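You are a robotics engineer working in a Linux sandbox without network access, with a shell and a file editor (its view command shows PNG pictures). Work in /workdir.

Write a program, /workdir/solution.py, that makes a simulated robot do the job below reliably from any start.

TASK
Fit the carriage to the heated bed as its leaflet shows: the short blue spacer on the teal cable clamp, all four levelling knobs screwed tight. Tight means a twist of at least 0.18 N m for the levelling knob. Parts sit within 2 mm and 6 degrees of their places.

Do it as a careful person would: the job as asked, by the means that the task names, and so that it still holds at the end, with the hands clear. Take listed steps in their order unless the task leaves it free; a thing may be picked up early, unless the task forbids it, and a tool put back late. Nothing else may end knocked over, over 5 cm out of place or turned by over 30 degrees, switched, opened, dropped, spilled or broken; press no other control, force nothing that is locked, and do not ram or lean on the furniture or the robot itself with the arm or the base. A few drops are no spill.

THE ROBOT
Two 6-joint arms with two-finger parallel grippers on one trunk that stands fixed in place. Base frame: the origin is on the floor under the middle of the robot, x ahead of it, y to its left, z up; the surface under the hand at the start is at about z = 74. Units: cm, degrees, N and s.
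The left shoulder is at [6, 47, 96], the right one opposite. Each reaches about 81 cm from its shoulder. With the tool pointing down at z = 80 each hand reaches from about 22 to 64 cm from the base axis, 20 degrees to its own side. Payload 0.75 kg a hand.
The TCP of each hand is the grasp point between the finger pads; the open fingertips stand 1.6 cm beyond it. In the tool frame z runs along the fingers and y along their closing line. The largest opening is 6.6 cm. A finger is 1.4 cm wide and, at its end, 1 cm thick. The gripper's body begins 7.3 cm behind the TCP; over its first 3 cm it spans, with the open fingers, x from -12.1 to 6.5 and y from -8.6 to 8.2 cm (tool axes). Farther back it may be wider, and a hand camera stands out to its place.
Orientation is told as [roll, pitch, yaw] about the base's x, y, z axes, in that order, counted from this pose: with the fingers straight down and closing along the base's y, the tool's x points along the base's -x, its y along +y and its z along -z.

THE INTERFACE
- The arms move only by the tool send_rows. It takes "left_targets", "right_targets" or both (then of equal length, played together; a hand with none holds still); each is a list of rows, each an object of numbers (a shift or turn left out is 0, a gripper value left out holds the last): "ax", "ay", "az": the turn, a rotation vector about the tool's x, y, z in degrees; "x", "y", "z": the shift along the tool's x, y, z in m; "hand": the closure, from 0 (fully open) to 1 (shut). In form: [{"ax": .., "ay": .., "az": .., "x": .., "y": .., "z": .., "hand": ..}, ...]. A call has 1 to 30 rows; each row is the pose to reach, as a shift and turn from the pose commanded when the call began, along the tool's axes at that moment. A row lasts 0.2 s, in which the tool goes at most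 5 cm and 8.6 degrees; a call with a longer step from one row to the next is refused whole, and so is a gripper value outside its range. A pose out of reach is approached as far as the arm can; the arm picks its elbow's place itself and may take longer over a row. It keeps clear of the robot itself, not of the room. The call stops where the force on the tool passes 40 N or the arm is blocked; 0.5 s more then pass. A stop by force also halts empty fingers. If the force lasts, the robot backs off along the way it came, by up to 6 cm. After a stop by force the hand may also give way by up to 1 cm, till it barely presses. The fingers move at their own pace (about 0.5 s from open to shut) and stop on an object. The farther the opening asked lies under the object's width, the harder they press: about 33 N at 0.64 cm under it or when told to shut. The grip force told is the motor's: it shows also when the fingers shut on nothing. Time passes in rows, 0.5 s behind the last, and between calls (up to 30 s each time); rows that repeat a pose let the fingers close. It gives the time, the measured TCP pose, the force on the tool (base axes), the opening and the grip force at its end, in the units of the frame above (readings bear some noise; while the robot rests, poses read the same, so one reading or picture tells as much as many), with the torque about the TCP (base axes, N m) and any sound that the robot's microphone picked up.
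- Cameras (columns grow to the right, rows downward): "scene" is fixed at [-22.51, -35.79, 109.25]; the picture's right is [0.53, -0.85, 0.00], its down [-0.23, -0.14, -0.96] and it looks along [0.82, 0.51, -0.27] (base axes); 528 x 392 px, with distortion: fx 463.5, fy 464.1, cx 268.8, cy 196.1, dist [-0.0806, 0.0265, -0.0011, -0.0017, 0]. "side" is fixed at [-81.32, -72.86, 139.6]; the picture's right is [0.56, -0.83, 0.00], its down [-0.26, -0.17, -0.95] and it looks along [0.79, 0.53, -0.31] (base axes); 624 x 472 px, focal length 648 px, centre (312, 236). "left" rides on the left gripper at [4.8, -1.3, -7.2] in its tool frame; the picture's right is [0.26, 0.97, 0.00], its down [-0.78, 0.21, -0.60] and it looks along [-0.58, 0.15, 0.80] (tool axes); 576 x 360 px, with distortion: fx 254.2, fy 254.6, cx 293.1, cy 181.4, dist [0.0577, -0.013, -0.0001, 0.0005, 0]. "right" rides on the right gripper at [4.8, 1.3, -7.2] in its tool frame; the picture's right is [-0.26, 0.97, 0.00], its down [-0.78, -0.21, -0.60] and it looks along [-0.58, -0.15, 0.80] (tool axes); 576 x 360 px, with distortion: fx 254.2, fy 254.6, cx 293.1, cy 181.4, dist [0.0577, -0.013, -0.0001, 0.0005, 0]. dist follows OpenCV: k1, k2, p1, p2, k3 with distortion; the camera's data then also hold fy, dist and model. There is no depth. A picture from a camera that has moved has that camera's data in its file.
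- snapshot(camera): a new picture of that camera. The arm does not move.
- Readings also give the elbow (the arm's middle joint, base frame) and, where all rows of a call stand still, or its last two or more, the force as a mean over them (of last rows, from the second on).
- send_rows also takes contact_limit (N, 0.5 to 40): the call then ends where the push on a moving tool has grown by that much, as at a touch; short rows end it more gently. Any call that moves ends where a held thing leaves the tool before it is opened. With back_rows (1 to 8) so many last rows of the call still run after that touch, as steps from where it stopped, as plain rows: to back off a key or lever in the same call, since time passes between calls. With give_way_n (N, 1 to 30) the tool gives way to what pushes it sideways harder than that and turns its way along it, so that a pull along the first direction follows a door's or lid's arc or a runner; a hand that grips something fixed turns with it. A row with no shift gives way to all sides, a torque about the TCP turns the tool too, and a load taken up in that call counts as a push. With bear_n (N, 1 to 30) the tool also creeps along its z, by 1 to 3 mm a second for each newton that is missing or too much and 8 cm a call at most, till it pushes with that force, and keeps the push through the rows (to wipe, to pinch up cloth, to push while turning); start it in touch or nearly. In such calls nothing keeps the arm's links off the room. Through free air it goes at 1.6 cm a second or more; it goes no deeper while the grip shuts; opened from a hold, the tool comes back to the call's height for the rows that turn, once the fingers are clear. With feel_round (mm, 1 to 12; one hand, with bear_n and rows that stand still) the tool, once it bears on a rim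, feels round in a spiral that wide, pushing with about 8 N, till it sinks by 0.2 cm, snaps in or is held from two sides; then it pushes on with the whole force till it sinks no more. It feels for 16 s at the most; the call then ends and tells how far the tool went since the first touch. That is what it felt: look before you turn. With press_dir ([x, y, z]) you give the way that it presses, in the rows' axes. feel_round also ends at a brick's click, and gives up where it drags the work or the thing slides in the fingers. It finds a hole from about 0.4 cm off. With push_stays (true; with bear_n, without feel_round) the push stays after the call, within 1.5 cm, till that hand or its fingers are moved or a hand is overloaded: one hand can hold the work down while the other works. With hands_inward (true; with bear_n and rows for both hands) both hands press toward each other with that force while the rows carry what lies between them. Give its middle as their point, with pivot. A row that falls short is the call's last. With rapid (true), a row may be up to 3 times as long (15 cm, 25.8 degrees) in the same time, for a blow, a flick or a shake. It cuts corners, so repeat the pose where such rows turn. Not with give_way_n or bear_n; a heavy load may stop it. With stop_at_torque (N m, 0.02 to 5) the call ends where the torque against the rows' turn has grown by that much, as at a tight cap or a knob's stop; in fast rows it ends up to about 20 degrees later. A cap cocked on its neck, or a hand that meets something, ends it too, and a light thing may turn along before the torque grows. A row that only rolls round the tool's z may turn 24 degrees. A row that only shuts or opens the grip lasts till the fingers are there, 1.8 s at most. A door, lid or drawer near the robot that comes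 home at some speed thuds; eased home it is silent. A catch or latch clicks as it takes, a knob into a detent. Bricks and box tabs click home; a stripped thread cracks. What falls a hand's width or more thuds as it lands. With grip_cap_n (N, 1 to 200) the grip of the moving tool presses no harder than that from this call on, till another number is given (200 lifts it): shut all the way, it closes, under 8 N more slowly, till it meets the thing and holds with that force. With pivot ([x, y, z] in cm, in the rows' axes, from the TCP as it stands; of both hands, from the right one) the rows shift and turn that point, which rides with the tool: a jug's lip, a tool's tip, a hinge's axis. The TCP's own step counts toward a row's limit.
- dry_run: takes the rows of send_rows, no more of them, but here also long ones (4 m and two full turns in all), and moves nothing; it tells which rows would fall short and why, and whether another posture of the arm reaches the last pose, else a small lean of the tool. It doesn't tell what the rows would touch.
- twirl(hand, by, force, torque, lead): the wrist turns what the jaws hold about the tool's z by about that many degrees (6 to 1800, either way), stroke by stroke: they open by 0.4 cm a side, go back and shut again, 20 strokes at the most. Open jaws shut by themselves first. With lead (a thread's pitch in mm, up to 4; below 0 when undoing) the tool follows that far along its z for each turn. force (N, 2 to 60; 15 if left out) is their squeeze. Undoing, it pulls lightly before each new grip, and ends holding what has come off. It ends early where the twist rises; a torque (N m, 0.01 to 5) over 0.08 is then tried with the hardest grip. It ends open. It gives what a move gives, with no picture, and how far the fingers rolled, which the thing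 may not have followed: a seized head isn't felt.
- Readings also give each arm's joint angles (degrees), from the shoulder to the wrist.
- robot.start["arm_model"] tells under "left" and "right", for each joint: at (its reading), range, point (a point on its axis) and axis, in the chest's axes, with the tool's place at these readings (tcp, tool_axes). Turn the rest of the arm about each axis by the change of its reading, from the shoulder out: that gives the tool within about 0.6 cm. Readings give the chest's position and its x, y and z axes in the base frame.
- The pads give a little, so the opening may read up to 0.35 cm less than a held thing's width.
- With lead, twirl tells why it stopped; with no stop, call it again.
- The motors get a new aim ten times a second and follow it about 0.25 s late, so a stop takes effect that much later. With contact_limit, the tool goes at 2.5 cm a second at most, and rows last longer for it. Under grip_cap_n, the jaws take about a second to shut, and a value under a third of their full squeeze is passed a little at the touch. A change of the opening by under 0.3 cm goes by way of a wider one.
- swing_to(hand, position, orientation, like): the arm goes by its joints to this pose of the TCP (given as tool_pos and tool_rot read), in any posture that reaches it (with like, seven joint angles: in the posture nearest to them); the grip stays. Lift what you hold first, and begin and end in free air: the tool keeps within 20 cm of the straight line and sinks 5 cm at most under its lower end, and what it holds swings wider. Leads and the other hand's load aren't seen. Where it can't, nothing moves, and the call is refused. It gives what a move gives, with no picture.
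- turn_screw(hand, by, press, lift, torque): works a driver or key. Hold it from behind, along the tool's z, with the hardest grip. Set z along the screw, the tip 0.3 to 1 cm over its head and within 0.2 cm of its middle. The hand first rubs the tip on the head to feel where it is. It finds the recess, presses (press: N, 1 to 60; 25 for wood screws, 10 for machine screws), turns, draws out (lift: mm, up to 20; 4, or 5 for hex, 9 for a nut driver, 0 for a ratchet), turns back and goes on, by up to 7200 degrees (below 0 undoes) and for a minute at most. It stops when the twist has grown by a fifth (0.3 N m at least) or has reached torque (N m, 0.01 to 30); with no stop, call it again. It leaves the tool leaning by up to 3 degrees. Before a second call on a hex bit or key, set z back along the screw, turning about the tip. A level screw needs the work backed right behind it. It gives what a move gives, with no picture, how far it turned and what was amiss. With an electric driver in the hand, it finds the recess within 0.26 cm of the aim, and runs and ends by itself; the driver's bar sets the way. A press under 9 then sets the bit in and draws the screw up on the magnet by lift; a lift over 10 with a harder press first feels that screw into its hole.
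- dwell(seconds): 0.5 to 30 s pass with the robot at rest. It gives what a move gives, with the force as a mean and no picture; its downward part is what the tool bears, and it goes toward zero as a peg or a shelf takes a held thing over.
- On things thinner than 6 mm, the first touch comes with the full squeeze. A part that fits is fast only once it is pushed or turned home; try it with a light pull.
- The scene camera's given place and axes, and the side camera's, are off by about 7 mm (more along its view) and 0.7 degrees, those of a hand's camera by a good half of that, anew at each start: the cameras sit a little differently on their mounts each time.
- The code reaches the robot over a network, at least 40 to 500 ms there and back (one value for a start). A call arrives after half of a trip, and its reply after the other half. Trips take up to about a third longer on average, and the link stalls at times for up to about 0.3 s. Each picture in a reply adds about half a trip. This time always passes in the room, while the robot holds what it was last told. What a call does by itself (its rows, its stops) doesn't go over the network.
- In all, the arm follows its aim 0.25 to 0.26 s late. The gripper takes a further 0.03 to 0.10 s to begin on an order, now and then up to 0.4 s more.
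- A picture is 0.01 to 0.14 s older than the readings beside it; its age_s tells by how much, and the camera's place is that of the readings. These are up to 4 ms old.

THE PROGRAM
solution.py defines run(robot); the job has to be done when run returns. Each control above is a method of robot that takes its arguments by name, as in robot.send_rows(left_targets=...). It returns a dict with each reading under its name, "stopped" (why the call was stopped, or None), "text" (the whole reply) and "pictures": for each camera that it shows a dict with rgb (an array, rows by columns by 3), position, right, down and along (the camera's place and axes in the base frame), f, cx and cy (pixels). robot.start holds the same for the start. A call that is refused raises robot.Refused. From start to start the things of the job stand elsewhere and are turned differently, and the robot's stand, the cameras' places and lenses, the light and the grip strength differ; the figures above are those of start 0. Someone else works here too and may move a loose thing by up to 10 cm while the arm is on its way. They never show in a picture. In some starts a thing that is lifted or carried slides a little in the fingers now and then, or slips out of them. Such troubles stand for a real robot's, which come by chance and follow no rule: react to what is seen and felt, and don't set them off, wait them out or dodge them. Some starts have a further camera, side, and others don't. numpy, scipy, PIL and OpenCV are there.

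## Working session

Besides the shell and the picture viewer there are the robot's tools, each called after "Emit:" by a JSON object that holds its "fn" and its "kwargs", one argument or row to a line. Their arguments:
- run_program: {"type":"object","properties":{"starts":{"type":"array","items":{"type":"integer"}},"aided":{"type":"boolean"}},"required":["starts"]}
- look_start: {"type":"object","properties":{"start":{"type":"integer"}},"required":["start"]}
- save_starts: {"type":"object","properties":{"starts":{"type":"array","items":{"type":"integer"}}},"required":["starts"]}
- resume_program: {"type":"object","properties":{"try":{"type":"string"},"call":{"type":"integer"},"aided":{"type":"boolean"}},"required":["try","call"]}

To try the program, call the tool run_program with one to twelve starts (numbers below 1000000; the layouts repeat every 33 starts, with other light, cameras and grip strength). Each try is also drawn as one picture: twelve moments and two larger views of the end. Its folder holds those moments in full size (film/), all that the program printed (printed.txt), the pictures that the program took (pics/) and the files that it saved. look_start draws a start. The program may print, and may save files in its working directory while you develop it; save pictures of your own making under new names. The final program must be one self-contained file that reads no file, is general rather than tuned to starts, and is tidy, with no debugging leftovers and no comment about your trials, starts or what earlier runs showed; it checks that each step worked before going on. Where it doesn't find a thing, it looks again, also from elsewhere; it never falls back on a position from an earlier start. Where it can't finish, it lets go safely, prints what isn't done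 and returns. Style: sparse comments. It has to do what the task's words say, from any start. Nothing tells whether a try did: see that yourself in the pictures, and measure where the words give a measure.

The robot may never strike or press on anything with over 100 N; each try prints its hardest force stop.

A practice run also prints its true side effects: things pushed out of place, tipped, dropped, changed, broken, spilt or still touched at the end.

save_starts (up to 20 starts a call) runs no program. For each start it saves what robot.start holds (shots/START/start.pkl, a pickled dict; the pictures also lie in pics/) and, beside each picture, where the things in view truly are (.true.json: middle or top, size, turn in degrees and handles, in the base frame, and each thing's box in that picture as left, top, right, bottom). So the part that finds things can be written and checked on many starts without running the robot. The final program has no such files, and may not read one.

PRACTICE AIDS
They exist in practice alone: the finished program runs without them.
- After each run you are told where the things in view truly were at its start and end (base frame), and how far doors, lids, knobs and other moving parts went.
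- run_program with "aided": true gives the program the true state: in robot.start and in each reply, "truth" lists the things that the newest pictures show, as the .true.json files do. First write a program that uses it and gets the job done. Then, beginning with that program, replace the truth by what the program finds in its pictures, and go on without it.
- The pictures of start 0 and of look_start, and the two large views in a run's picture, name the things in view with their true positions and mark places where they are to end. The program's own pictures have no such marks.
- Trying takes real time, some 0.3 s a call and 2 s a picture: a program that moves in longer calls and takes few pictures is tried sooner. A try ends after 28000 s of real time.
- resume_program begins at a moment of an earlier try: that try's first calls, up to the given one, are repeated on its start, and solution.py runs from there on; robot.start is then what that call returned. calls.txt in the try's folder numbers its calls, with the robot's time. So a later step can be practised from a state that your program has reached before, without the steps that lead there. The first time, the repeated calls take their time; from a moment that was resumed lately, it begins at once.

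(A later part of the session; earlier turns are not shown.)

```bash
cd /workdir; cat src/d_arm.py src/e_rig.py
```

```text
# ---------------------------------------------------------------- the arms

FULL_GAP = 6.6
JOINTS = [0, 1, 3, 4, 5, 6]
APPROACH_WAY = np.array([1, 1, 1, 1, -1, 1])
SHOULDER = np.array([0, 1, 0, 0, 0, 0])
JOINT_TOLERANCE = np.array([0.025, 0.03, 0.04, 0.05, 0.05, 0.15])


class Trouble(Exception):
    """A step did not go as intended."""


class Chain:
    """Kinematics of one arm; joint angles are in degrees, counted as on the left arm."""

    def __init__(self, start, side):
        model = start["arm_model"][side]
        chest = np.array(start["chest position"])
        self.signs = np.ones(6) if side == "left" else np.array([-1, 1, 1, -1, 1, -1])
        self.home = np.array(model["at"])[JOINTS] * self.signs
        self.low, self.high = np.sort(np.array(model["range"])[JOINTS].T * self.signs, 0)
        self.points = np.array(model["point"])[JOINTS] + chest
        self.axes = unit(np.array(model["axis"])[JOINTS]) * self.signs[:, None]
        self.skews = [np.cross(np.eye(3), a) for a in self.axes]
        self.tool = pose(model["tcp"] + chest, np.transpose(model["tool_axes"]))
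        self.shoulder = self.points[1]

    def links(self, q):
        frames = [np.eye(4)]
        for K, point, angle in zip(self.skews, self.points, (q - self.home) * DEG):
            step = np.eye(4)
            step[:3, :3] += np.sin(angle) * K + (1 - np.cos(angle)) * K @ K
            step[:3, 3] = point - step[:3, :3] @ point
            frames.append(frames[-1] @ step)
        return frames[1:]

    def forward(self, q):
        return self.links(q)[-1] @ self.tool

    def jacobian(self, q):
        frames = self.links(q)
        tcp = (frames[-1] @ self.tool)[:3, 3]
        axes = np.array([F[:3, :3] @ a for F, a in zip(frames, self.axes)])
        points = np.array([carry(F, p) for F, p in zip(frames, self.points)])
        return np.r_[np.cross(axes, tcp - points).T, axes.T] * DEG

    def solve(self, T, q):
        """Joint angles for a pose, starting from q; None where there are none."""
        q = np.array(q, float)
        for _ in range(40):
            error = difference(T, self.forward(q))
            if np.abs(error).max() < 1e-5:
                q[5] = wrap(q[5])
                return q
            step = np.linalg.lstsq(self.jacobian(q), error, rcond=None)[0]
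            q += step * min(1, 30 / np.abs(step[:5]).max())
            q[2] = np.clip(q[2], 3, 175)
        return None

    def posture(self, T):
        """Joint angles for a pose, with elbow and wrist well bent; None where it is out of reach."""
        bearing = heading(T[:3, 3] - 20 * T[:3, 2] - self.shoulder)
        q = self.solve(T, [-bearing, 25, 70, 0, 80, 0])
        if q is None or q[2] < 20 or q[4] < 18 or (q < self.low + 4).any() or (q > self.high - 4).any():
            return None
        return q

    def stretch(self, poses):
        return norm(poses[..., :3, 3] - 20 * poses[..., :3, 2] - self.shoulder)


class Slack:
    """How far each joint's command has to lead it: a sag, plus friction either way."""

    SCATTER = np.array([0.06, 0.13, 0.2, 0.13, 0.22, 0.18])

    def __init__(self):
        self.terms = np.array([[0, 0.12], [-0.65, 1.1], [0.05, 0.4], [0, 0.08], [-0.1, 0.3], [0, 0.15]])
        self.doubt = np.array([np.diag([s, 0.6 * s]) ** 2 for s in (0.15, 0.5, 0.3, 0.2, 0.25, 0.2)])

    def lead(self, way):
        return self.terms[:, 0] + way * self.terms[:, 1]

    def drift(self, amount):
        self.doubt += np.diag([1, 0.1]) * np.square(amount * self.SCATTER)[:, None, None]

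    def learn(self, way, lead, moved):
        error = lead - self.lead(way)
        for j in np.flatnonzero(way * moved > 0.25):
            h = np.array([1, way[j]])
            gain = self.doubt[j] @ h / (h @ self.doubt[j] @ h + self.SCATTER[j] ** 2)
            self.terms[j] += gain * np.clip(error[j], -1, 1)
            self.doubt[j] -= np.outer(gain, h @ self.doubt[j])
        self.terms[:, 1] = np.clip(self.terms[:, 1], 0.03, 2.0)


def told_pose(reply, side):
    spin = Rotation.from_euler("xyz", reply[side + "_tool_rot"], degrees=True).as_matrix()
    return pose(reply[side + "_tool_pos"], spin @ TOOL_DOWN)


def row(twist, gap):
    values = dict(zip(("x", "y", "z", "ax", "ay", "az"), map(float, twist * np.repeat([0.01, 1 / DEG], 3))))
    return values if gap is None else dict(values, hand=float(np.clip(1 - gap / FULL_GAP, 0, 1)))


class Arm:
    """One arm. Goals are true poses: joint errors and slack are made up for here."""

    def __init__(self, robot, side):
        self.robot, self.side = robot, side
        self.chain = Chain(robot.start, side)
        self.slack = Slack()
        self.errors = np.zeros(6)
        self.hand = inverse(nominal_mount(1 if side == "left" else -1))  # the tool, seen from its camera
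        self.gains = np.ones(3)
        self.q = self.last_seen = self.chain.home
        self.read(robot.start)
        self.aim, self.aimed = told_pose(robot.start, side), self.q
        self.unsure = True  # the commanded pose is known only roughly

    def read(self, reply):
        self.reply = reply
        self.gap = reply[self.side + "_finger_gap"]
        self.twist = reply[self.side + "_wrist_torque"][2]
        angles = np.array(reply[self.side + "_joint angles"])[JOINTS] * self.chain.signs
        self.q = self.joints(told_pose(reply, self.side), angles)

    def call(self, control, **arguments):
        try:
            self.read(control(**arguments))
        except self.robot.Refused as refusal:
            raise Trouble(f"a move was refused: {refusal}") from refusal

    def joints(self, told, near):
        q = self.chain.solve(told, near)
        return near if q is None else q

    @property
    def tool(self):
        return self.chain.forward(self.q + self.errors)

    def camera(self, q):
        return self.chain.forward(q + self.errors) @ inverse(self.hand)

    def snap(self):
        view = View(self.robot.snapshot(camera=self.side)["pictures"][self.side], self.gains)
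        view.arm, view.gap, view.q, view.camera = self, self.gap, self.q, self.camera(self.q)
        view.hide(self.hand, finger_hulls(self.gap))
        return view

    def bearing(self, point):
        return heading(point - self.chain.shoulder)

    def viewpoint(self, target, aside, back, height):
        """An upright tool pose within reach from which the camera faces the target."""
        place = target - back * level(self.bearing(target) + aside) + height * UP
        for _ in range(40):
            T = upright(place, heading(target - place))
            if self.chain.posture(T) is not None and self.chain.posture(T)[2] > 30:
                return T
            place = place - level(self.bearing(place))
        raise Trouble(f"the {self.side} arm can't look there")

    def raised(self, T, height):
        """A pose above T, drawn toward the shoulder where the arm would fall short."""
        high = shifted(T, height * UP)
        excess = self.chain.stretch(high) - max(self.chain.stretch(T), 58.5)
        return shifted(high, -1.1 * max(excess, 0) * level(self.bearing(high[:3, 3])))

    def path(self, start, goal, step):
        """Joint angles along a straight line; the wrist rolls evenly."""
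        end = self.chain.posture(goal)
        if end is None:
            raise Trouble(f"a pose is out of the {self.side} arm's reach")
        first = self.chain.forward(start)
        lean = between(first[:3, 2], goal[:3, 2])
        count = max(norm(goal[:3, 3] - first[:3, 3]), norm(difference(goal, first)[3:]) * 20,
                    abs(end[5] - start[5]) * 0.35, lean * 0.5) / step
        points, q = [], start
        for share in np.linspace(0, 1, int(count) + 2)[1:-1]:
            axis = first[:3, 2] + share * (goal[:3, 2] - first[:3, 2])
            now = self.chain.forward(q)[:3, :3]
            place = first[:3, 3] + share * (goal[:3, 3] - first[:3, 3])
            q = self.joints(pose(place, swing(now[:, 2], axis) @ now), q).copy()
            q[5] = start[5] + share * (end[5] - start[5])
            points.append(q)
        return points + [end]

    def route(self, goals, step):
        points = [self.q + self.errors]
        for goal in goals:
            points += self.path(points[-1], goal, step)
        return np.array(points[1:])

    def move(self, *goals, step=3.0, gap=None, rest=2):
        """Passes through the goals along straight lines."""
        before, held, way, aims = self.q, self.q, np.zeros(6), []
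        for q in self.route(goals, step) - self.errors:
            moving = np.abs(q - held) > JOINT_TOLERANCE
            way, held = np.where(moving, np.sign(q - held), way), np.where(moving, q, held)
            aims.append(held + self.slack.lead(way))
        self.send(aims + aims[-1:] * rest, gap)
        self.slack.drift(min(0.03 * np.abs(self.q - before)[1:3].sum(), 1.0))

    def lift(self, height):
        self.move(shifted(self.tool, height * UP), step=1.2)
        if self.unsure:
            self.reset()

    def approach(self, goal, drop=1.0, free=True, gap=None):
        """Comes down on a pose with every joint's slack taken up the same way."""
        end, above = (self.chain.posture(shifted(goal, h * UP)) for h in (0, drop))
        if end is None or above is None:
            raise Trouble(f"a pose is out of the {self.side} arm's reach")
        way = APPROACH_WAY
        above[[0, 3, 5]] = end[[0, 3, 5]]
        above[2] = min(above[2], end[2])
        back = above - way * [0.7, 0.8, 1.0, 1.3, 1.0, 1.3]
        first = back + self.slack.lead(-way)
        line = np.r_[np.linspace(back, above, 5), np.linspace(above, end, int(drop / 0.3) + 2)[1:], [end]]
        aims = np.r_[[first, first], line + self.slack.lead(way)] - self.errors
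        self.send([(self.aimed + aims[0]) / 2, *aims], gap)
        if free:
            self.slack.drift(0.3)
            self.slack.learn(way, self.aimed - self.q, way)
        return difference(self.tool, goal)

    def sink(self, depth):
        """Goes on straight down after an approach."""
        q = self.q + self.errors
        change = self.joints(shifted(self.tool, -depth * UP), q) - q
        steps = np.r_[np.linspace(0, 1, int(depth / 0.2) + 2)[1:], np.ones(4)]
        try:
            self.send(self.aimed + np.outer(steps, change))
        except Trouble:  # the joints' friction can pass for a hard touch
            self.ease(press=0.4)

    def seek(self):
        """Bears down and feels round till the held thing drops in."""
        down = [float(x) for x in self.aim[:3, :3].T @ -UP]
        if self.play([row(np.zeros(6), None)] * 3, self.aimed, self.aim, bear_n=4, feel_round=3, press_dir=down):
            self.reset()

    def reset(self):
        """Makes the measured pose the commanded one."""
        self.aimed, self.aim, self.unsure = self.q, told_pose(self.reply, self.side), False
        self.call(self.robot.swing_to, hand=self.side, position=self.reply[self.side + "_tool_pos"],
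                  orientation=self.reply[self.side + "_tool_rot"], like=self.reply[self.side + "_joint angles"])
        note("reset", self.aimed - self.q, felt(self))  #D

    def ease(self, press=0.0):
        """Stays where it is and stops pushing, or bears down from the shoulder by `press` degrees."""
        if self.unsure:
            self.reset()
        self.send([self.q + self.slack.lead(np.sign(press) * SHOULDER) + press * SHOULDER] * 2)

    def send(self, aims, gap=None):
        """Commands a run of joint angles as rows."""
        poses, q, T = [], self.aimed, self.aim
        for aim in aims:
            error = difference(self.chain.forward(aim), T)
            count = int(max(norm(error[:3]) / 4.6, norm(error[3:]) / DEG / 8)) + 1
            poses += [(p, self.chain.forward(p)) for p in np.linspace(q, aim, count + 1)[1:]]
            q, T = poses[-1]
        while poses:
            batch, poses = poses[:20], poses[20:]
            if not self.play([row(to_twist(inverse(self.aim) @ T), gap) for _, T in batch], *batch[-1]):
                raise Trouble(f"the {self.side} arm was stopped: {self.reply['stopped']}")
            if np.abs(self.aimed - self.q)[:5].max() > 9:
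                self.reset()
                raise Trouble(f"the {self.side} arm didn't follow")

    def play(self, rows, aimed, aim, **options):
        self.call(self.robot.send_rows, **{self.side + "_targets": rows}, **options)
        if self.reply["stopped"]:
            note("STOPPED", felt(self))  #D
            aimed, aim, self.unsure = self.q, told_pose(self.reply, self.side), True
            self.slack.drift(1)
        self.aimed, self.aim = aimed, aim
        return not self.reply["stopped"]

    def roll(self, degrees, pace=23.5, **options):
        """Turns the wrist alone; False where that was stopped."""
        rows = [{"az": float(a)} for a in np.linspace(0, degrees, int(abs(degrees) / pace) + 2)[1:]]
        aim = self.aim @ pose(rotation=turn(UP, degrees))
        return self.play(rows, self.joints(aim, self.aimed - (0, 0, 0, 0, 0, degrees)), aim, **options)

    def rest(self):
        self.call(self.robot.dwell, seconds=0.5)

    def fingers(self, gap):
        self.send([self.aimed] * 2, gap)

    def holds(self, kind):
        return abs(self.gap - kind.width + 0.15) < 0.45


# ---------------------------------------------------------------- calibration

BOARD_COLOUR = np.array([160, 145, 118])
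PLATE_HEIGHT = 75.3


def fit_fingers(views, hand):
    """Where the tool is for its camera, from the fingers' outline against several backgrounds."""
    edges = finger_edges(views[0].gap)
    normal = edges.drawn(views[0], hand)[1]
    shifts = grid(*[np.arange(-1.3, 1.31, 0.1)] * 3)
    uv = views[0].project(carry(hand, edges.points + shifts[:, None]))
    score = 0
    for view in views:
        view.uncover()
        grey = view.smooth.mean(2)
        score += np.minimum(np.abs(sample(grey, uv + 2 * normal) - sample(grey, uv - 2 * normal)), 15).mean(1)
    guess = hand @ pose(shifts[score.argmax()])
    fits = [Fit(view, np.eye(4), lambda eye, reach: [edges], guess, spread(0.5, 0.4), (4, 3, 2, 2)) for view in views]
    return max(fits, key=lambda fit: fit.merit)


def colour_gains(views, points):
    """Gains that give the board, seen at most of these points, its usual colour."""
    pixels = [view.pixels(points) for view in views]
    colours = np.concatenate([sample(view.rgb, uv[view.sees(uv)]) for view, uv in zip(views, pixels)])
    if len(colours) < 30:
        return np.ones(3)
    red, _, blue = shares(colours)
    warm = colours[(red - blue > np.percentile(red - blue, 50)) & (red - blue < 0.25)]
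    return BOARD_COLOUR / np.median(warm, axis=0)


def fit_bed(view, model, guess, doubt):
    """The best of a few fits: the heater's tracks look alike a pitch apart."""
    blur = np.sqrt(doubt[0, 0] + doubt[1, 1] + 100 * doubt[5, 5]) * view.focal[0] / norm(guess[:3, 3])
    reaches = [r for r in (18, 12, 8, 5) if r < 3 * blur] + [4, 3, 2, 2]
    fits = []
    for shift in sorted(grid((0, -0.6, 0.6), (0, -TRACE_PITCH, TRACE_PITCH), [0]), key=norm):
        if shift @ np.linalg.solve(doubt[:3, :3], shift) < 9:
            fits.append(Fit(view, np.eye(4), model, guess, doubt, reaches, shift))
            if fits[-1].share > 0.8 or fits[0].count < 30:
                break
    return max(fits, key=lambda fit: fit.merit)


class Rig:
    """A Kalman filter over each arm's joint errors and camera mount, and the bed's pose."""

    def __init__(self, robot):
        self.left, self.right = self.arms = [Arm(robot, side) for side in ("left", "right")]
        self.bed = None
        self.model = BARE
        self.prior = np.zeros((30, 30))
        for first in (0, 12):
            self.prior[first:first + 6, first:first + 6] = np.diag([1.0, 1.0, 1.0, 3.0, 3.0, 3.0]) ** 2
        self.prior[24:, 24:] = spread([0, 0, 0.3], [0.1, 0.1, 0])
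        self.doubt = self.prior.copy()

    def first(self, arm):
        return 12 * self.arms.index(arm)

    def adjust_camera(self, arm, views):
        """Sets the arm's colour gains and camera mount from pictures of the board."""
        fit = fit_fingers(views, arm.hand)
        note("fingers", arm.side, fit.hits, fit.share)  #D
        if fit.share < 1 - 0.025 * len(views):
            return False
        arm.hand, i = fit.pose, self.first(arm) + 6
        self.prior[i:i + 6, i:i + 6] = self.doubt[i:i + 6, i:i + 6] = fit.doubt + spread(0.02, 0.05)
        for view in views:
            view.hide(arm.hand, finger_hulls(view.gap))
            view.camera = arm.camera(view.q)
        arm.gains = colour_gains(views, grid(np.arange(36, 57), np.arange(-26, 38), [PLATE_HEIGHT]))
        for view in views:
            view.rgb *= np.float32(arm.gains)
        return True

    def loosen(self, shift, degrees):
        """The bed may have slid."""
        self.doubt[24:, 24:] += spread([shift, shift, 0], [0, 0, degrees])

    def _expect(self, view):
        arm = view.arm

        def seen(x):
            tool = arm.chain.forward(view.q + arm.errors + x[:6])
            return arm.hand @ from_twist(x[6:12]) @ inverse(tool) @ self.bed @ from_twist(x[12:])

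        now = seen(np.zeros(18))
        slope = np.zeros((6, 30))
        columns = np.r_[self.first(arm) + np.arange(12), 24:30]
        slope[:, columns] = np.transpose([to_twist(inverse(now) @ seen(d)) for d in 1e-4 * np.eye(18)]) / 1e-4
        return now, slope

    def refine(self, view, hits=28):
        """Learns from the bed in a picture; False where it is not seen as expected."""
        arm, i = view.arm, self.first(view.arm)
        wander = 0.015 + 0.003 * min(norm((view.q - arm.last_seen)[:3]), 30)
        self.doubt[i:i + 6, i:i + 6] += np.eye(6) * wander ** 2
        arm.last_seen = view.q
        now, slope = self._expect(view)
        doubt, jolted = self.doubt, self.doubt.copy()
        jolted[i:i + 6, i:i + 6] += np.eye(6) * 0.15 ** 2
        jolted[24:, 24:] += spread([0.7, 0.7, 0], [0, 0, 3])
        expected, wider = (slope @ d @ slope.T + spread(0.025, 0.1) for d in (doubt, jolted))
        fit = fit_bed(view, self.model, now, expected)
        if fit.count > 50 and (fit.share < 0.55 or fit.strays > 0.1 * fit.hits):
            other = fit_bed(view, self.model, now, wider)
            note("   wider", fit.hits, fit.strays, fit.count, "->", other.hits, other.strays, other.count, other.twist * np.repeat([1, 1 / DEG], 3))  #D
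            if other.merit > max(35, 1.15 * fit.merit):
                fit, doubt, expected = other, jolted, wider
        self.fit = fit  #D
        if fit.hits < max(hits, 2.7 * fit.strays) or fit.share < 0.55:
            return False
        gain = doubt @ slope.T @ np.linalg.inv(expected)
        change = gain @ fit.twist
        self.doubt = doubt + np.diag(0.08 * change) ** 2 - gain @ (expected - fit.doubt) @ gain.T
        for each in self.arms:
            own = change[self.first(each):][:12]
            each.errors, each.hand = each.errors + own[:6], each.hand @ from_twist(own[6:])
        self.bed = self.bed @ from_twist(change[24:])
        view.camera = arm.camera(view.q)
        return True

    def relearn(self, views):
        """Goes over the first pictures again, now that the errors are roughly known."""
        self.doubt = self.prior.copy()
        self.loosen(1, 2)
        return sum(self.refine(view) for view in views)

    def locate(self, view):
        """Searches a picture for the bed."""
        known, doubt = self.bed, self.doubt.copy()
        if known is None:
            guesses = bed_guesses(view, view.on_level([view.centre * (1, 0.6)], PLATE_HEIGHT)[0], 0, 36)
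        else:
            guesses = bed_guesses(view, known[:3, 3], heading(known[:, 0]), 15)
        for guess in guesses:
            self.bed = guess
            self.loosen(3, 10)
            if self.refine(view, hits=100):
                return True
            self.bed, self.doubt = known, doubt.copy()
        return False
```

```bash
cd /workdir; cat src/f_room.py src/g_job.py
```

```text
# ---------------------------------------------------------------- room to move

def gripper_points(gap):
    """Points on the fingers, the rail, the camera and the bracket opposite it."""
    points = []
    for z in (TIP, 0.7, -0.4, -2.0, -3.9):
        up = (TIP - z) / 5.5
        xs, ys = np.linspace(-0.31 - 1.4 * up, 1.09 + 0.9 * up, 3), gap / 2 + np.linspace(0, 1 + 1.5 * up, 3)
        points.append(grid(xs, np.r_[ys, -ys], [z]))
    return np.concatenate(points + [grid((-2.8, 0, 2.8), np.linspace(-8.8, 8.8, 11), [-7.0]),
                                    grid((4.5, 6.7), np.linspace(-2.8, 2.8, 5), [-6.8]),
                                    grid((-12.4, -10.5), (-2.6, -0.9, 0.9, 2.6), (-9.0, -13.0))])


def clearance(poses, points, blocks):
    """The least distance of the points from the blocks, at each pose; height counts threefold."""
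    world = np.float32(points @ poses[:, :3, :3].transpose(0, 2, 1) + poses[:, None, :3, 3])
    least = np.full(len(poses), 9.0)
    for frame, half, rounding in blocks:
        x, y, z = np.moveaxis(world @ np.float32(frame[:3, :3].T) + np.float32(frame[:3, 3]), -1, 0)
        x, y = np.abs(x) - half[0], np.abs(y) - half[1]
        aside = np.where((x > 0) & (y > 0), np.hypot(x, y), np.maximum(x, y)) - rounding
        least = np.minimum(least, np.maximum(aside, 3 * z).min(1))
    return least


def furniture(home, depth):
    """The robot's stand, and what surrounds the bed's first place; the leaflet stands behind `depth`."""
    leaflet = home @ pose((max(21.5, depth + 3.5), 0, -1.3), turn((0, 1, 0), -60))
    return [block(home, (-17, 60), (-80, 80), -1.3), block(home, (-13.5, 18.5), (-35, 35), -0.5),
            block(home, (-4, 9), (-24.7, -20.5), 0.5), block(leaflet, (0, 31), (-22, 22), 0),
            block(np.eye(4), (-20, 19), (-70, 70), 87.5)]


def bed_blocks(bed):
    return [block(bed, (-9, 9), (-9, 9), 0), block(bed, (4.8, 9.8), (6, 8.4), CLAMP_TOP),
            block(bed, (8.2, 9.8), (6.3, 8.1), 1.45)] + [
                block(bed @ pose(screw), (0, 0), (0, 0), SCREW_TOP, 0.6) for screw in SCREWS]


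def slant(poses):
    return np.arccos(np.clip(-poses[..., 2, 2], -1, 1)) / DEG


def wrist_roll(arm, poses):
    outward = poses[:, :3, 3] - 20 * poses[:, :3, 2] - arm.chain.shoulder
    return wrap(heading(poses[:, :3, 1].T) - 90 - heading(outward.T))


def strain(arm, poses, reach):
    """What speaks against each pose: a stretched arm, a slanted tool, a wrist near its stop."""
    stretch, roll = arm.chain.stretch(poses), np.abs(wrist_roll(arm, poses))
    cost = 6 * ramp(stretch, reach - 4, reach) ** 2 + (slant(poses) / 20) ** 2 + 3 * ramp(roll, 130, 165)
    return np.where((stretch > reach) | (roll > 165), np.inf, cost)


def squeeze(room):
    return np.where(room < 0.1, np.inf, 12 * ramp(room, 0.75, 0.1) ** 2)


def cheapest(arm, poses, costs):
    """Index of the cheapest pose that the arm can come down on, or None."""
    for k in np.argsort(costs)[:np.isfinite(costs).sum()]:
        if all(arm.chain.posture(shifted(poses[k], h * UP)) is not None for h in (0, 6)):
            return k
    return None


def grasps(thing):
    """Tool poses on a thing, and the lean that each has to it."""
    poses, leans = [], []
    for lean in thing.kind.LEANS:
        for spin in thing.kind.SPINS:
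            R = thing.pose[:3, :3] @ turn(UP, spin) @ leaned(lean)
            if slant(R) < 46:
                grip = thing.kind.grip(lean, slant(R))
                poses += [pose(thing.place - R @ (grip + shallow * UP), R) for shallow in (0, 0.25)]
                leans += [lean, lean]
    return np.array(poses), np.array(leans)


def stances(kind, held, foot):
    """Poses that stand a held round part on a point, as upright as the hand can lean."""
    lean = lean_of(held)
    tilt = turn((0, 1, 0), lean - np.clip(lean, -32, 42))
    return np.array([pose(foot + kind.rise(tilt[:, 2]) * UP, turn(UP, yaw) @ tilt) for yaw in range(0, 360, 10)])


# ---------------------------------------------------------------- looking

STAGE = np.array([-4.9, 0, 0])
HOVER = 0.45
TABLE_MIDDLE = np.array([44, 3, PLATE_HEIGHT])
OVERVIEWS = ((50, 10, 21), (0, 10, 20), (-50, 10, 21), (0, 18, 26), (-90, 12, 24), (90, 12, 24))
PICK_REACH, WORK_REACH = 59.6, 58.8
ON_SCREWS = pose((DECK + BLOCK[2]) * UP)
LOOKOUTS = [(-9, 27), (4, 30), (16, 26), (14, 6), (-11, 7), (-11, -7), (14, -8), (3, -26)]
MORE_LOOKOUTS = [(26, 26), (-4, 38), (12, 38), (-14, 20), (0, 15), (0, 0), (0, -15), (-8, -32), (14, -32)]


def of(kind, things):
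    return [thing for thing in things if thing.kind is kind]


class Bench:
    """What is known of the things on the table, and the moves that keep clear of them."""

    def __init__(self, robot):
        self.rig = Rig(robot)
        self.home = None
        self.loose, self.fitted = [], []  # in the base frame; in the bed's frame
        self.mirages = []
        self.held = None  # in the working tool's frame
        self.origin = None  # the held thing as it lay, and the tool's pose on it
        self.pending = None  # a part that may have reached its seat
        self.working = self.rig.right

    def blocks(self, but=None):
        things = [(t.kind, t.pose) for t in self.loose if t is not but]
        things += [(t.kind, self.rig.bed @ t.pose) for t in self.fitted if t is not but]
        depth = carry(inverse(self.home), but.place)[0] if but in self.loose else 0
        return furniture(self.home, depth) + bed_blocks(self.rig.bed) + [b for kind, T in things for b in kind.blocks(T)]

    def park(self, arm):
        goal = upright((32, np.copysign(34, arm.chain.shoulder[1]), 99), 0)
        if self.home is None:
            arm.move(goal, step=4, rest=0)
        else:
            self.travel(arm, goal, rest=0)

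    def use(self, arm):
        if self.working is not arm:
            self.park(self.working)
        self.working = arm

    def travel(self, arm, goal, gap=None, rest=2):
        """Goes up, across and down, at the lowest height that is clear."""
        points = gripper_points(arm.gap if gap is None else max(gap, arm.gap))
        if self.held:
            points = np.concatenate([points] + [carry(self.held.pose, hull) for hull in self.held.kind.hulls])
        blocks, ways = self.blocks(), []
        for height in self.rig.bed[2, 3] + np.array([7.5, 10, 13, 17, 23]):
            vias = [arm.raised(T, max(0, height - T[2, 3])) for T in (arm.tool, goal)]
            try:
                start = arm.route(vias[:1], 2)[-1]
                poses = np.array([arm.chain.forward(q) for q in arm.path(start, vias[1], 1.5)])
            except Trouble:
                continue
            ways.append((min(clearance(poses, points, blocks).min(), 2.5), -height, vias))
            if ways[-1][0] == 2.5:
                break
        if not ways:
            raise Trouble(f"the {arm.side} arm has no way there")
        room, _, vias = max(ways, key=lambda way: way[:2])
        if room < 2.5: note("travel room", float(room), vias[0][2, 3], vias[1][2, 3])  #D
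        arm.move(*vias, goal, step=2.5 if self.held else 3.5, gap=gap, rest=rest)

    def snap(self, arm, search=False):
        """A picture, which also brings the held thing and the rig up to date."""
        view = arm.snap()
        if self.held:
            self.refit_held(view)
        self.rig.model = ASSEMBLED if of(CARRIAGE, self.fitted) else BARE
        clear = self.masked(view)
        view.on_bed = self.rig.refine(clear) or search and self.rig.locate(clear)
        view.camera = clear.camera
        return view

    def masked(self, view):
        """A picture without the held thing and the round parts that are fitted."""
        view = copy.copy(view)
        if self.held:
            view.hide(view.arm.hand @ self.held.pose, self.held.kind.hulls)
        for thing in self.fitted:
            if thing.kind is not CARRIAGE:
                view.hide(inverse(view.camera) @ self.rig.bed @ thing.pose, thing.kind.hulls)
        return view

    def sight(self, arm):
        """Whether the bed is seen from here; tries again in case the arm was still settling."""
        if self.snap(arm).on_bed:
            return True
        note("sight first", self.rig.fit.hits, self.rig.fit.strays, self.rig.fit.count)  #D
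        arm.rest()
        return self.snap(arm).on_bed

    def refit_held(self, view):
        kind, best = self.held.kind, None
        for x, z, lean in ((0, 0, 0), (0, 0.5, 0), (0.5, 0.3, 0), (-0.5, 0.3, 0), (0, 0.2, 20), (0, 0.2, -20)):
            guess = pose(self.held.place * (1, 0, 1) + (x, 0, z), turn((0, 1, 0), lean) @ self.held.pose[:3, :3])
            fit = kind.fit(view, view.arm.hand, guess, kind.PLAY)
            best = fit if best is None or fit.share > best.share else best
            if best.share > 0.78:
                break
        self.held.fit = best  #D
        if not view.arm.holds(kind) or best.share < 0.35:
            note("held lost", view.gap, best.hits, best.share)  #D
            raise Trouble(f"the {kind.name} isn't in the hand")
        self.held.pose = kind.squared(best.pose)

    def look(self, arm, target, aside, back, height, search=False):
        self.use(arm)
        goal = arm.viewpoint(target, aside, back, height)
        while clearance(goal[None], gripper_points(FULL_GAP), self.blocks())[0] < 1.5 and height < 25:
            height += 1.5
            goal = arm.viewpoint(target, aside, back, height)
        self.travel(arm, goal, gap=FULL_GAP)
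        view = self.snap(arm, search)
        self.notice(view)
        return view

    def nearer(self, point):
        return min(self.rig.arms, key=lambda arm: norm(point - arm.chain.shoulder))

    def find_bed(self, arm):
        self.use(arm)
        for aside, back, height in ((0, 9, 14),) + OVERVIEWS:
            self.travel(arm, arm.viewpoint(self.rig.bed[:3, 3], aside, back, height))
            if self.snap(arm, search=True).on_bed:
                return
        raise Trouble("the heated bed was lost from sight")

    def first_views(self, arm):
        """Pictures from high over the table, till they show the fingers and the bed."""
        arm.move(arm.viewpoint(TABLE_MIDDLE + (0, np.copysign(30, arm.chain.shoulder[1]), 0), 0, 10, 20), gap=FULL_GAP)
        views, adjusted = [arm.snap()], False
        for aside, back, height in OVERVIEWS:
            arm.move(arm.viewpoint(TABLE_MIDDLE, aside, back, height), gap=FULL_GAP)
            views.append(arm.snap())
            adjusted = adjusted or len(views) > 3 and self.rig.adjust_camera(arm, views)
            if adjusted and any(self.rig.locate(view) for view in views):
                return views
        raise Trouble("the heated bed wasn't found")

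    def calibrate(self):
        views, rig = [], self.rig
        for arm in rig.arms:
            arm.reset()
        for arm in rig.arms:
            self.use(arm)
            views += self.first_views(arm)
            self.home = rig.bed
            for aside, back, height in ((-60, 9, 12), (0, 8, 10), (60, 9, 12)):
                views.append(self.look(arm, rig.bed[:3, 3], aside, back, height))
                note("cal", arm.side, views[-1].on_bed, rig.fit.hits, rig.fit.share)  #D
        if rig.relearn(views) < 7:
            raise Trouble("the bed wasn't seen well enough to work from")
        self.home, self.loose = rig.bed, []
        for view in views:
            view.camera = view.arm.camera(view.q)
            self.notice(view)
        note("calibrated", rig.bed, rig.left.errors, rig.right.errors, truth("heated bed", rig.bed[:3, 3]))  #D

    def plausible(self, kind, point):
        x, y, _ = carry(inverse(self.home), point)
        on_bed = carry(inverse(self.rig.bed), point)
        taken = [t.place for t in of(kind, self.fitted)] + [np.zeros(3)] * (kind is TALL)
        return (-18 < x < (33 if y > 19 else 22.5) and abs(y) < 46
                and all(norm((on_bed - place)[:2]) > 1.2 + kind.radius * any(place) for place in taken)
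                and all(norm(point - place) > 1.5 for place in self.mirages))

    def resting(self, view, uv):
        """Where parts seen at these pixels would lie: on the fitted carriage, or else on the board."""
        low, high = (view.on_level(uv, self.rig.bed[2, 3] + z) for z in (0.2, DECK + KNOB.height / 2))
        on_deck = carriage_cover(1.0)(carry(inverse(self.rig.bed), high)[:, :2]) & bool(of(CARRIAGE, self.fitted))
        return np.where(on_deck[:, None], high, low)

    def notice(self, view):
        """Brings the list of loose round parts into line with a picture."""
        view, eye = self.masked(view), view.camera[:3, 3]

        def agree(spot, thing):
            ray = unit(spot - eye)
            level_miss = (spot + ray * (thing.place[2] - spot[2]) / ray[2] - thing.place)[:2]
            return norm(level_miss) < 1.2 + 0.4 * thing.kind.radius + 0.02 * norm(spot - eye)

        for kind in (k for k in (TALL, SHORT, KNOB) if len(of(k, self.fitted)) < COUNTS[k]):
            spots = [p for p in kind.spots(view, lambda uv: self.resting(view, uv)) if norm(p - eye) < 48]
            for thing in of(kind, self.loose):
                in_view = view.sees(view.pixels(carry(thing.pose, kind.hulls[0] * 1.5))).all()
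                if in_view and norm(thing.place - eye) < thing.range + 6 and not any(agree(p, thing) for p in spots):
                    self.loose.remove(thing)
            for spot in spots:
                near = [t for t in of(kind, self.loose) if agree(spot, t)]
                whole = view.sees(view.pixels(spot + kind.hulls[0])).all()
                if not near and self.plausible(kind, spot):
                    near = [Thing(kind, pose(spot))]
                    self.loose += near
                for thing in near[:1]:
                    if norm(spot - eye) + 15 * (not whole) < thing.range:
                        thing.pose, thing.range = pose(spot), norm(spot - eye) + 15 * (not whole)

    def notice_carriage(self, view):
        around = view.on_level([view.centre * (1, 0.7)], self.home[2, 3] + 1.2)[0]
        fits = [CARRIAGE.fit(view, inverse(view.camera), shifted(guess, BLOCK[2] * UP), spread([1, 1, 0.6], 5))
                for guess in CARRIAGE.guesses(view, around)]
        fit = max(fits, key=lambda f: f.hits * f.share)
        note("carriage?", fit.pose, fit.hits, fit.share, truth("carriage", fit.pose[:3, 3]))  #D
        if fit.hits > 50 and fit.share > 0.62:
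            self.loose = [t for t in self.loose if t.kind is not CARRIAGE] + [Thing(CARRIAGE, fit.pose)]

    def missing(self, kind):
        return COUNTS[kind] - len(of(kind, self.loose + self.fitted))

    def survey(self, lookouts, wanted=None):
        """Looks over the table; with `wanted`, only till such a part is found."""
        targets = carry(self.home, [(x, y, 0) for x, y in lookouts])
        for target in sorted(targets, key=lambda p: self.nearer(p) is not self.working):
            view = self.look(self.nearer(target), target, 0, 10, 17)
            if self.missing(CARRIAGE) > 0 and (wanted is CARRIAGE or target[1] < self.home[1, 3] - 20):
                self.notice_carriage(view)
            if of(wanted, self.loose):
                break
        for t in self.loose: note("  loose", t.kind.name, t.place - self.home[:3, 3], t.range)  #D

    def inspect(self, arm, thing):
        """Finds out from two close pictures how a thing lies."""
        kind = thing.kind
        back, height = (7, 11) if kind is CARRIAGE else (5.5, 6.5)
        views = [self.masked(self.look(arm, thing.place, aside, back, height)) for aside in (45, -45)]
        if thing not in self.loose:
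            raise Trouble(f"the {kind.name} is no longer there")
        if kind is CARRIAGE:
            guesses = [thing.pose]
        else:
            guesses = [pose(sighted(kind, views, thing.place), R) for R in kind.postures()]
        results = []
        for guess in guesses:
            first = kind.fit(views[0], inverse(views[0].camera), guess, spread(0.3, [10, 10, 3]))
            second = kind.fit(views[1], inverse(views[1].camera), first.pose, first.doubt + spread(0.15, 2))
            results.append(((first.share + second.share) / 2, second))
        share, fit = max(results, key=lambda result: result[0])
        note("inspect", kind.name, fit.pose, np.array([r[0] for r in results]), truth(kind.name, thing.place))  #D
        if share < 0.5:
            self.loose.remove(thing)
            self.mirages.append(thing.place)
            raise Trouble(f"what looked like a {kind.name} isn't one")
        thing.pose, thing.range = kind.settled(fit.pose), 0


def sighted(kind, views, place):
    """Where the lines of sight to a part's patches meet."""
    weight, pull = 0.02 * np.eye(3), 0.02 * place
    for view in views:
        for spot in sorted(kind.spots(view, lambda uv: view.on_level(uv, place[2])), key=lambda p: norm(p - place))[:1]:
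            if norm(spot - place) < 2.5:
                ray = unit(spot - view.camera[:3, 3])
                across = np.eye(3) - np.outer(ray, ray)
                weight, pull = weight + across, pull + across @ spot
    return np.linalg.solve(weight, pull)
```

```bash
cd /workdir; head -260 src/h_job.py
```

```text
# ---------------------------------------------------------------- the job

THREAD_RUN = 0.44  # how far a knob goes down from its first catch to its seat
TURNING_GRIP = pose((0, 0, TIP), TOOL_DOWN)  # keeps the fingertips well above the carriage
ROLL_LIMIT = 163
AMPLE_TWIST = 0.42  # as read, with the wrist's friction


def seated(kind, screw):
    return Thing(kind, pose(SCREWS[screw] + (kind.seat + kind.height / 2) * UP))


def wound_back(arm, place):
    """A knob at this place, turned so that the hand on it has its wrist wound back."""
    return Thing(KNOB, pose(place, turn(UP, arm.bearing(place) + ROLL_LIMIT)))


class Job(Bench):
    turned = 0  #D

    # ---- planning

    def stage(self):
        return STAGE + DECK * UP * len(of(CARRIAGE, self.fitted))

    def stance(self, arm, kind, held, foot, drop, reach, blocks):
        """Cost and bed-frame pose of the best way to stand a held part on a point of the bed."""
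        places = np.array([ON_SCREWS @ pose(rotation=turn(UP, a)) for a in (0, 180)]
                          if kind is CARRIAGE else stances(kind, held, foot))
        tools = self.rig.bed @ places @ inverse(held)
        eyes = (places @ inverse(held) @ inverse(arm.hand))[:, :3, 3]
        costs = strain(arm, tools, reach) + norm(eyes[:, :2]) / 4 + 8 * ramp(eyes[:, 2] - places[:, 2, 3], 7, 3) ** 2
        if kind is KNOB and drop > 0:
            roll = wrist_roll(arm, tools)
            costs += np.where(roll < -20, np.inf, 2 * ramp(roll, 60, -20))
        costs += squeeze(clearance(shifted(tools, -drop * UP), gripper_points(kind.opening), blocks))
        k = cheapest(arm, tools, costs)
        return (np.inf, None) if k is None else (costs[k], places[k])

    def destination(self, arm, kind, held, screws, blocks=()):
        """Cost, pose and screw for a held part; the screw is None where it has to be set down first."""
        if kind is CARRIAGE:
            return *self.stance(arm, kind, held, None, 0, WORK_REACH, blocks), 0
        lean = lean_of(held)
        cost, place = self.stance(arm, kind, held, self.stage(), -0.15, PICK_REACH, blocks)
        options = [(cost / 2 + 14 + max(-32 - lean, lean - 42, 0) / 3, place, None)]
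        if kind is KNOB and abs(lean) < 6 and abs(held[0, 3]) < 0.3:
            held = pose(held[:3, 3], TOOL_DOWN)
        elif kind is KNOB or not -33 < lean < 36:
            screws = []
        for screw in screws:
            tip = SCREWS[screw] + SCREW_TOP * UP
            drop = SCREW_TOP - kind.seat - 0.2 * (kind is not KNOB)
            options.append((*self.stance(arm, kind, held, tip, drop, WORK_REACH, blocks), screw))
        return min(options, key=lambda option: option[0])

    def plan(self, thing, screws):
        """Cost, arm and in-hand pose of the best way to pick a thing up."""
        kind, blocks = thing.kind, self.blocks(but=thing)
        tools, leans = grasps(thing)
        tools[:, 2, 3] -= self.height_error(thing, blocks)
        room = squeeze(clearance(tools, gripper_points(kind.opening), blocks)) + 1.5 * (np.arange(len(tools)) % 2)
        tools[:, 2, 3] += self.height_error(thing, blocks)
        best = (np.inf, None, None)
        for arm in self.rig.arms:
            costs = strain(arm, tools, PICK_REACH) + room + 2 * (arm is not self.working)
            for lean in sorted(set(leans), key=lambda lean: costs[leans == lean].min()):
                k = cheapest(arm, tools, np.where((leans == lean) & (costs < best[0]), costs, np.inf))
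                if k is not None:
                    held = inverse(tools[k]) @ thing.pose
                    cost = costs[k] + self.destination(arm, kind, kind.squared(held), screws)[0]
                    best = min(best, (cost, arm, held), key=lambda option: option[0])
        return best

    def height_error(self, thing, blocks):
        """How far a thing that lies flat seems to be above what bears it."""
        if thing.kind is CARRIAGE or 0.1 < thing.pose[2, 2] < 0.99:
            return 0
        foot = pose(thing.place - thing.kind.rise(thing.pose[:3, 2]) * UP)
        return np.clip(clearance(foot[None], np.zeros((1, 3)), blocks)[0] / 3, -1, 1)

    def choose(self, kind, screws):
        for lookouts in (LOOKOUTS, MORE_LOOKOUTS):
            if not of(kind, self.loose):
                self.mirages = []
                self.survey(lookouts, kind)
        options = []
        for thing in of(kind, self.loose):
            cost, arm, _ = self.plan(thing, screws)
            x, y, _ = carry(inverse(self.home), thing.place)
            cost = min(cost, 60) + 40 * (x > 21.5) + np.hypot(x + 8, y + 3) / 6 + 25 * thing.tries
            options.append((cost, arm, thing))
        if not options:
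            raise Trouble(f"no {kind.name} was found")
        _, arm, thing = min(options, key=lambda option: option[0])
        thing.tries += 1
        return arm or self.nearer(thing.place), thing

    # ---- handling

    def close_on(self, arm, thing, held):
        """Has a last look at a thing from just above it, comes down and grips it."""
        kind = thing.kind
        arm.approach(shifted(thing.pose @ inverse(held), 2.4 * UP), gap=kind.opening)
        view = arm.snap()
        fit = kind.fit(view, inverse(view.camera), thing.pose, spread([0.4, 0.4, 0.25], 2))
        note("hover", kind.name, fit.pose[:3, 3] - thing.place, fit.hits, fit.share, "lean", lean_of(held), arm.side)  #D
        if fit.share < 0.45:
            thing.range = 20
            self.notice(view)
            raise Trouble(f"the {kind.name} is no longer there")
        thing.pose = fit.pose if kind is CARRIAGE else pose(fit.pose[:3, 3], thing.pose[:3, :3])
        goal = thing.pose @ inverse(held)
        for _ in range(3):
            miss = arm.approach(goal, 2.4, free=False)[:3]
            note("at", miss @ goal[:3, :3], felt(arm))  #D
            if (np.abs(miss @ goal[:3, :3]) < (0.17, 0.35, 0.25)).all():
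                break
            arm.slack.drift(1)
            arm.slack.learn(APPROACH_WAY, arm.aimed - arm.q, APPROACH_WAY * (miss[2] < 0.1))
        held = inverse(arm.tool) @ thing.pose
        held[1, 3] = 0
        arm.fingers(0)
        if not arm.holds(kind):
            raise Trouble(f"the {kind.name} wasn't caught ({arm.gap:.2f} cm)")
        self.held = Thing(kind, kind.squared(held))

    def pick(self, arm, thing, held):
        self.use(arm)
        self.travel(arm, shifted(thing.pose @ inverse(held), 4.5 * UP), gap=thing.kind.opening, rest=0)
        self.close_on(arm, thing, held)
        self.loose.remove(thing)
        self.origin = thing, arm.tool
        held = self.held.pose  #D
        arm.lift(4)
        self.snap(arm)
        note("picked", held, self.held.pose, self.held.fit.hits, self.held.fit.share, felt(arm))  #D

    def fetch(self, kind, screws):
        """Gets a part into a hand that can fit it: the arm, the part's pose there, and its screw."""
        arm, thing = self.choose(kind, screws)
        for _ in range(4):
            self.inspect(arm, thing)
            self.leave_if_on_screw(thing)
            cost, arm, held = self.plan(thing, screws)
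            note("plan", kind.name, float(cost), arm and arm.side, held)  #D
            if arm is None:
                raise Trouble(f"there is no way to take hold of a {kind.name}")
            self.pick(arm, thing, held)
            cost, place, screw = self.destination(arm, kind, self.held.pose, screws, self.blocks())
            note("destination", float(cost), place, screw)  #D
            if place is None:
                raise Trouble(f"the {kind.name} can't be brought to the bed")
            if screw is not None:
                return arm, place, screw
            thing = self.set_down(arm, place)
            arm = self.plan(thing, screws)[1] or arm
        raise Trouble(f"no good hold on a {kind.name} was found")

    def leave_if_on_screw(self, thing):
        aside = norm((SCREWS - carry(inverse(self.rig.bed), thing.place))[:, :2])
        if thing.kind is not CARRIAGE and aside.min() < 0.4 and thing.pose[2, 2] > 0.99:
            if aside.argmin() in self.free_screws(thing.kind):
                self.pending = seated(thing.kind, aside.argmin())
            self.loose.remove(thing)
            raise Trouble(f"the {thing.kind.name} is on a screw already")

    def tool_for(self, place):
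        held = self.held.pose
        if self.held.kind is KNOB and abs(lean_of(held)) < 6:
            held = pose(held[:3, 3], TOOL_DOWN)
        return self.rig.bed @ place @ inverse(held)

    def offset(self, arm, place):
        """How far the held thing is from a place: sideways, at the worst of its holes, and upward."""
        holes = SCREWS if self.held.kind is CARRIAGE else -self.held.kind.height / 2 * UP[None]
        miss = carry(inverse(self.rig.bed) @ arm.tool @ self.held.pose, holes) - carry(place, holes)
        note("   offset", miss.mean(0), norm(miss[:, :2]).max(), miss[:, 2] if len(miss) > 1 else "", "held", self.held.pose[:3, 3], lean_of(self.held.pose), self.held.fit.hits, self.held.fit.share, "bed", self.rig.fit.hits, self.rig.fit.share, "F", np.array(arm.reply[arm.side + "_contact_force"]), truth(self.held.kind.name, arm.tool[:3, 3]), truth("heated bed", arm.tool[:3, 3]))  #D
        return norm(miss[:, :2]).max(), miss[:, 2]

    def bring(self, arm, place):
        for last in (False, True):
            self.travel(arm, shifted(self.tool_for(place), 2.3 * UP), rest=0)
            arm.approach(shifted(self.tool_for(place), 1.3 * UP))
            if self.sight(arm) or last:
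                return
            self.find_bed(arm)

    def align(self, arm, place, tolerance):
        """Holds the thing just over a place; gives its height there."""
        for attempt in range(6):
            arm.approach(shifted(self.tool_for(place), HOVER * UP))
            self.sight(arm)
            aside, above = self.offset(arm, place)
            touching = above.max() < 0.05
            if aside < tolerance + 0.03 * attempt + 0.1 * touching and above.max() < HOVER + 0.35:
                return max(above.mean(), 0)
        raise Trouble(f"the {self.held.kind.name} couldn't be brought over its place")

    def let_go(self, arm):
        arm.ease()
        arm.fingers(min(arm.gap + 1.6, FULL_GAP))
        self.held = self.origin = None
        arm.lift(3.5)

    def set_down(self, arm, place):
        thing = Thing(self.held.kind, pose(carry(self.rig.bed, place[:3, 3])))
        self.bring(arm, place)
        arm.sink(self.align(arm, place, 0.3) + 0.1)
        self.rig.loosen(0.05, 0.3)
        self.loose.append(thing)
        self.let_go(arm)
        return thing

    def put_back(self, arm):
        thing, tool = self.origin
        arm.lift(2.5)
        self.travel(arm, shifted(tool, 3.4 * UP))
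        arm.approach(tool, 2.4, free=False)
        self.loose.append(thing)
        self.pending = None
        self.let_go(arm)

    def lies(self, arm, place, within, below):
        """Whether the held thing, pressed down, is centred on a place and no higher than `below`."""
        self.rig.loosen(0.1, 0.5)
        within += 0.15 * (not self.sight(arm))
        aside, above = self.offset(arm, place)
        return aside < within and above.max() < below

    def lower(self, arm, place, push, depth):
        """Brings the held thing down over the screws' tips till it has gone on by `depth`."""
        self.bring(arm, place)
        for _ in range(3):
            arm.sink(self.align(arm, place, 0.1) + push)
            if self.lies(arm, place, 0.55, -depth):
                return
            arm.seek()
            if self.lies(arm, place, 0.55, -depth):
                return
            arm.lift(2)
        raise Trouble(f"the {self.held.kind.name} didn't go on")

    def start_thread(self, arm, place):
        """Presses the held knob on its screw's tip and gives it a first turn."""
        self.bring(arm, place)
        for _ in range(4):
            arm.sink(self.align(arm, place, 0.1) + 0.55)
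            if self.lies(arm, place, 0.22, 0.25):
                self.turned = arm.q[5] + ROLL_LIMIT  #D
                origin, self.origin = self.origin, None  # a threaded knob is not to be put back
                arm.roll(arm.aimed[5] + ROLL_LIMIT)
                if self.lies(arm, place, 0.35, 0.25):
                    return
                arm.ease()
                arm.roll(arm.aimed[5] - ROLL_LIMIT)
                self.origin = origin
            arm.lift(2)
```

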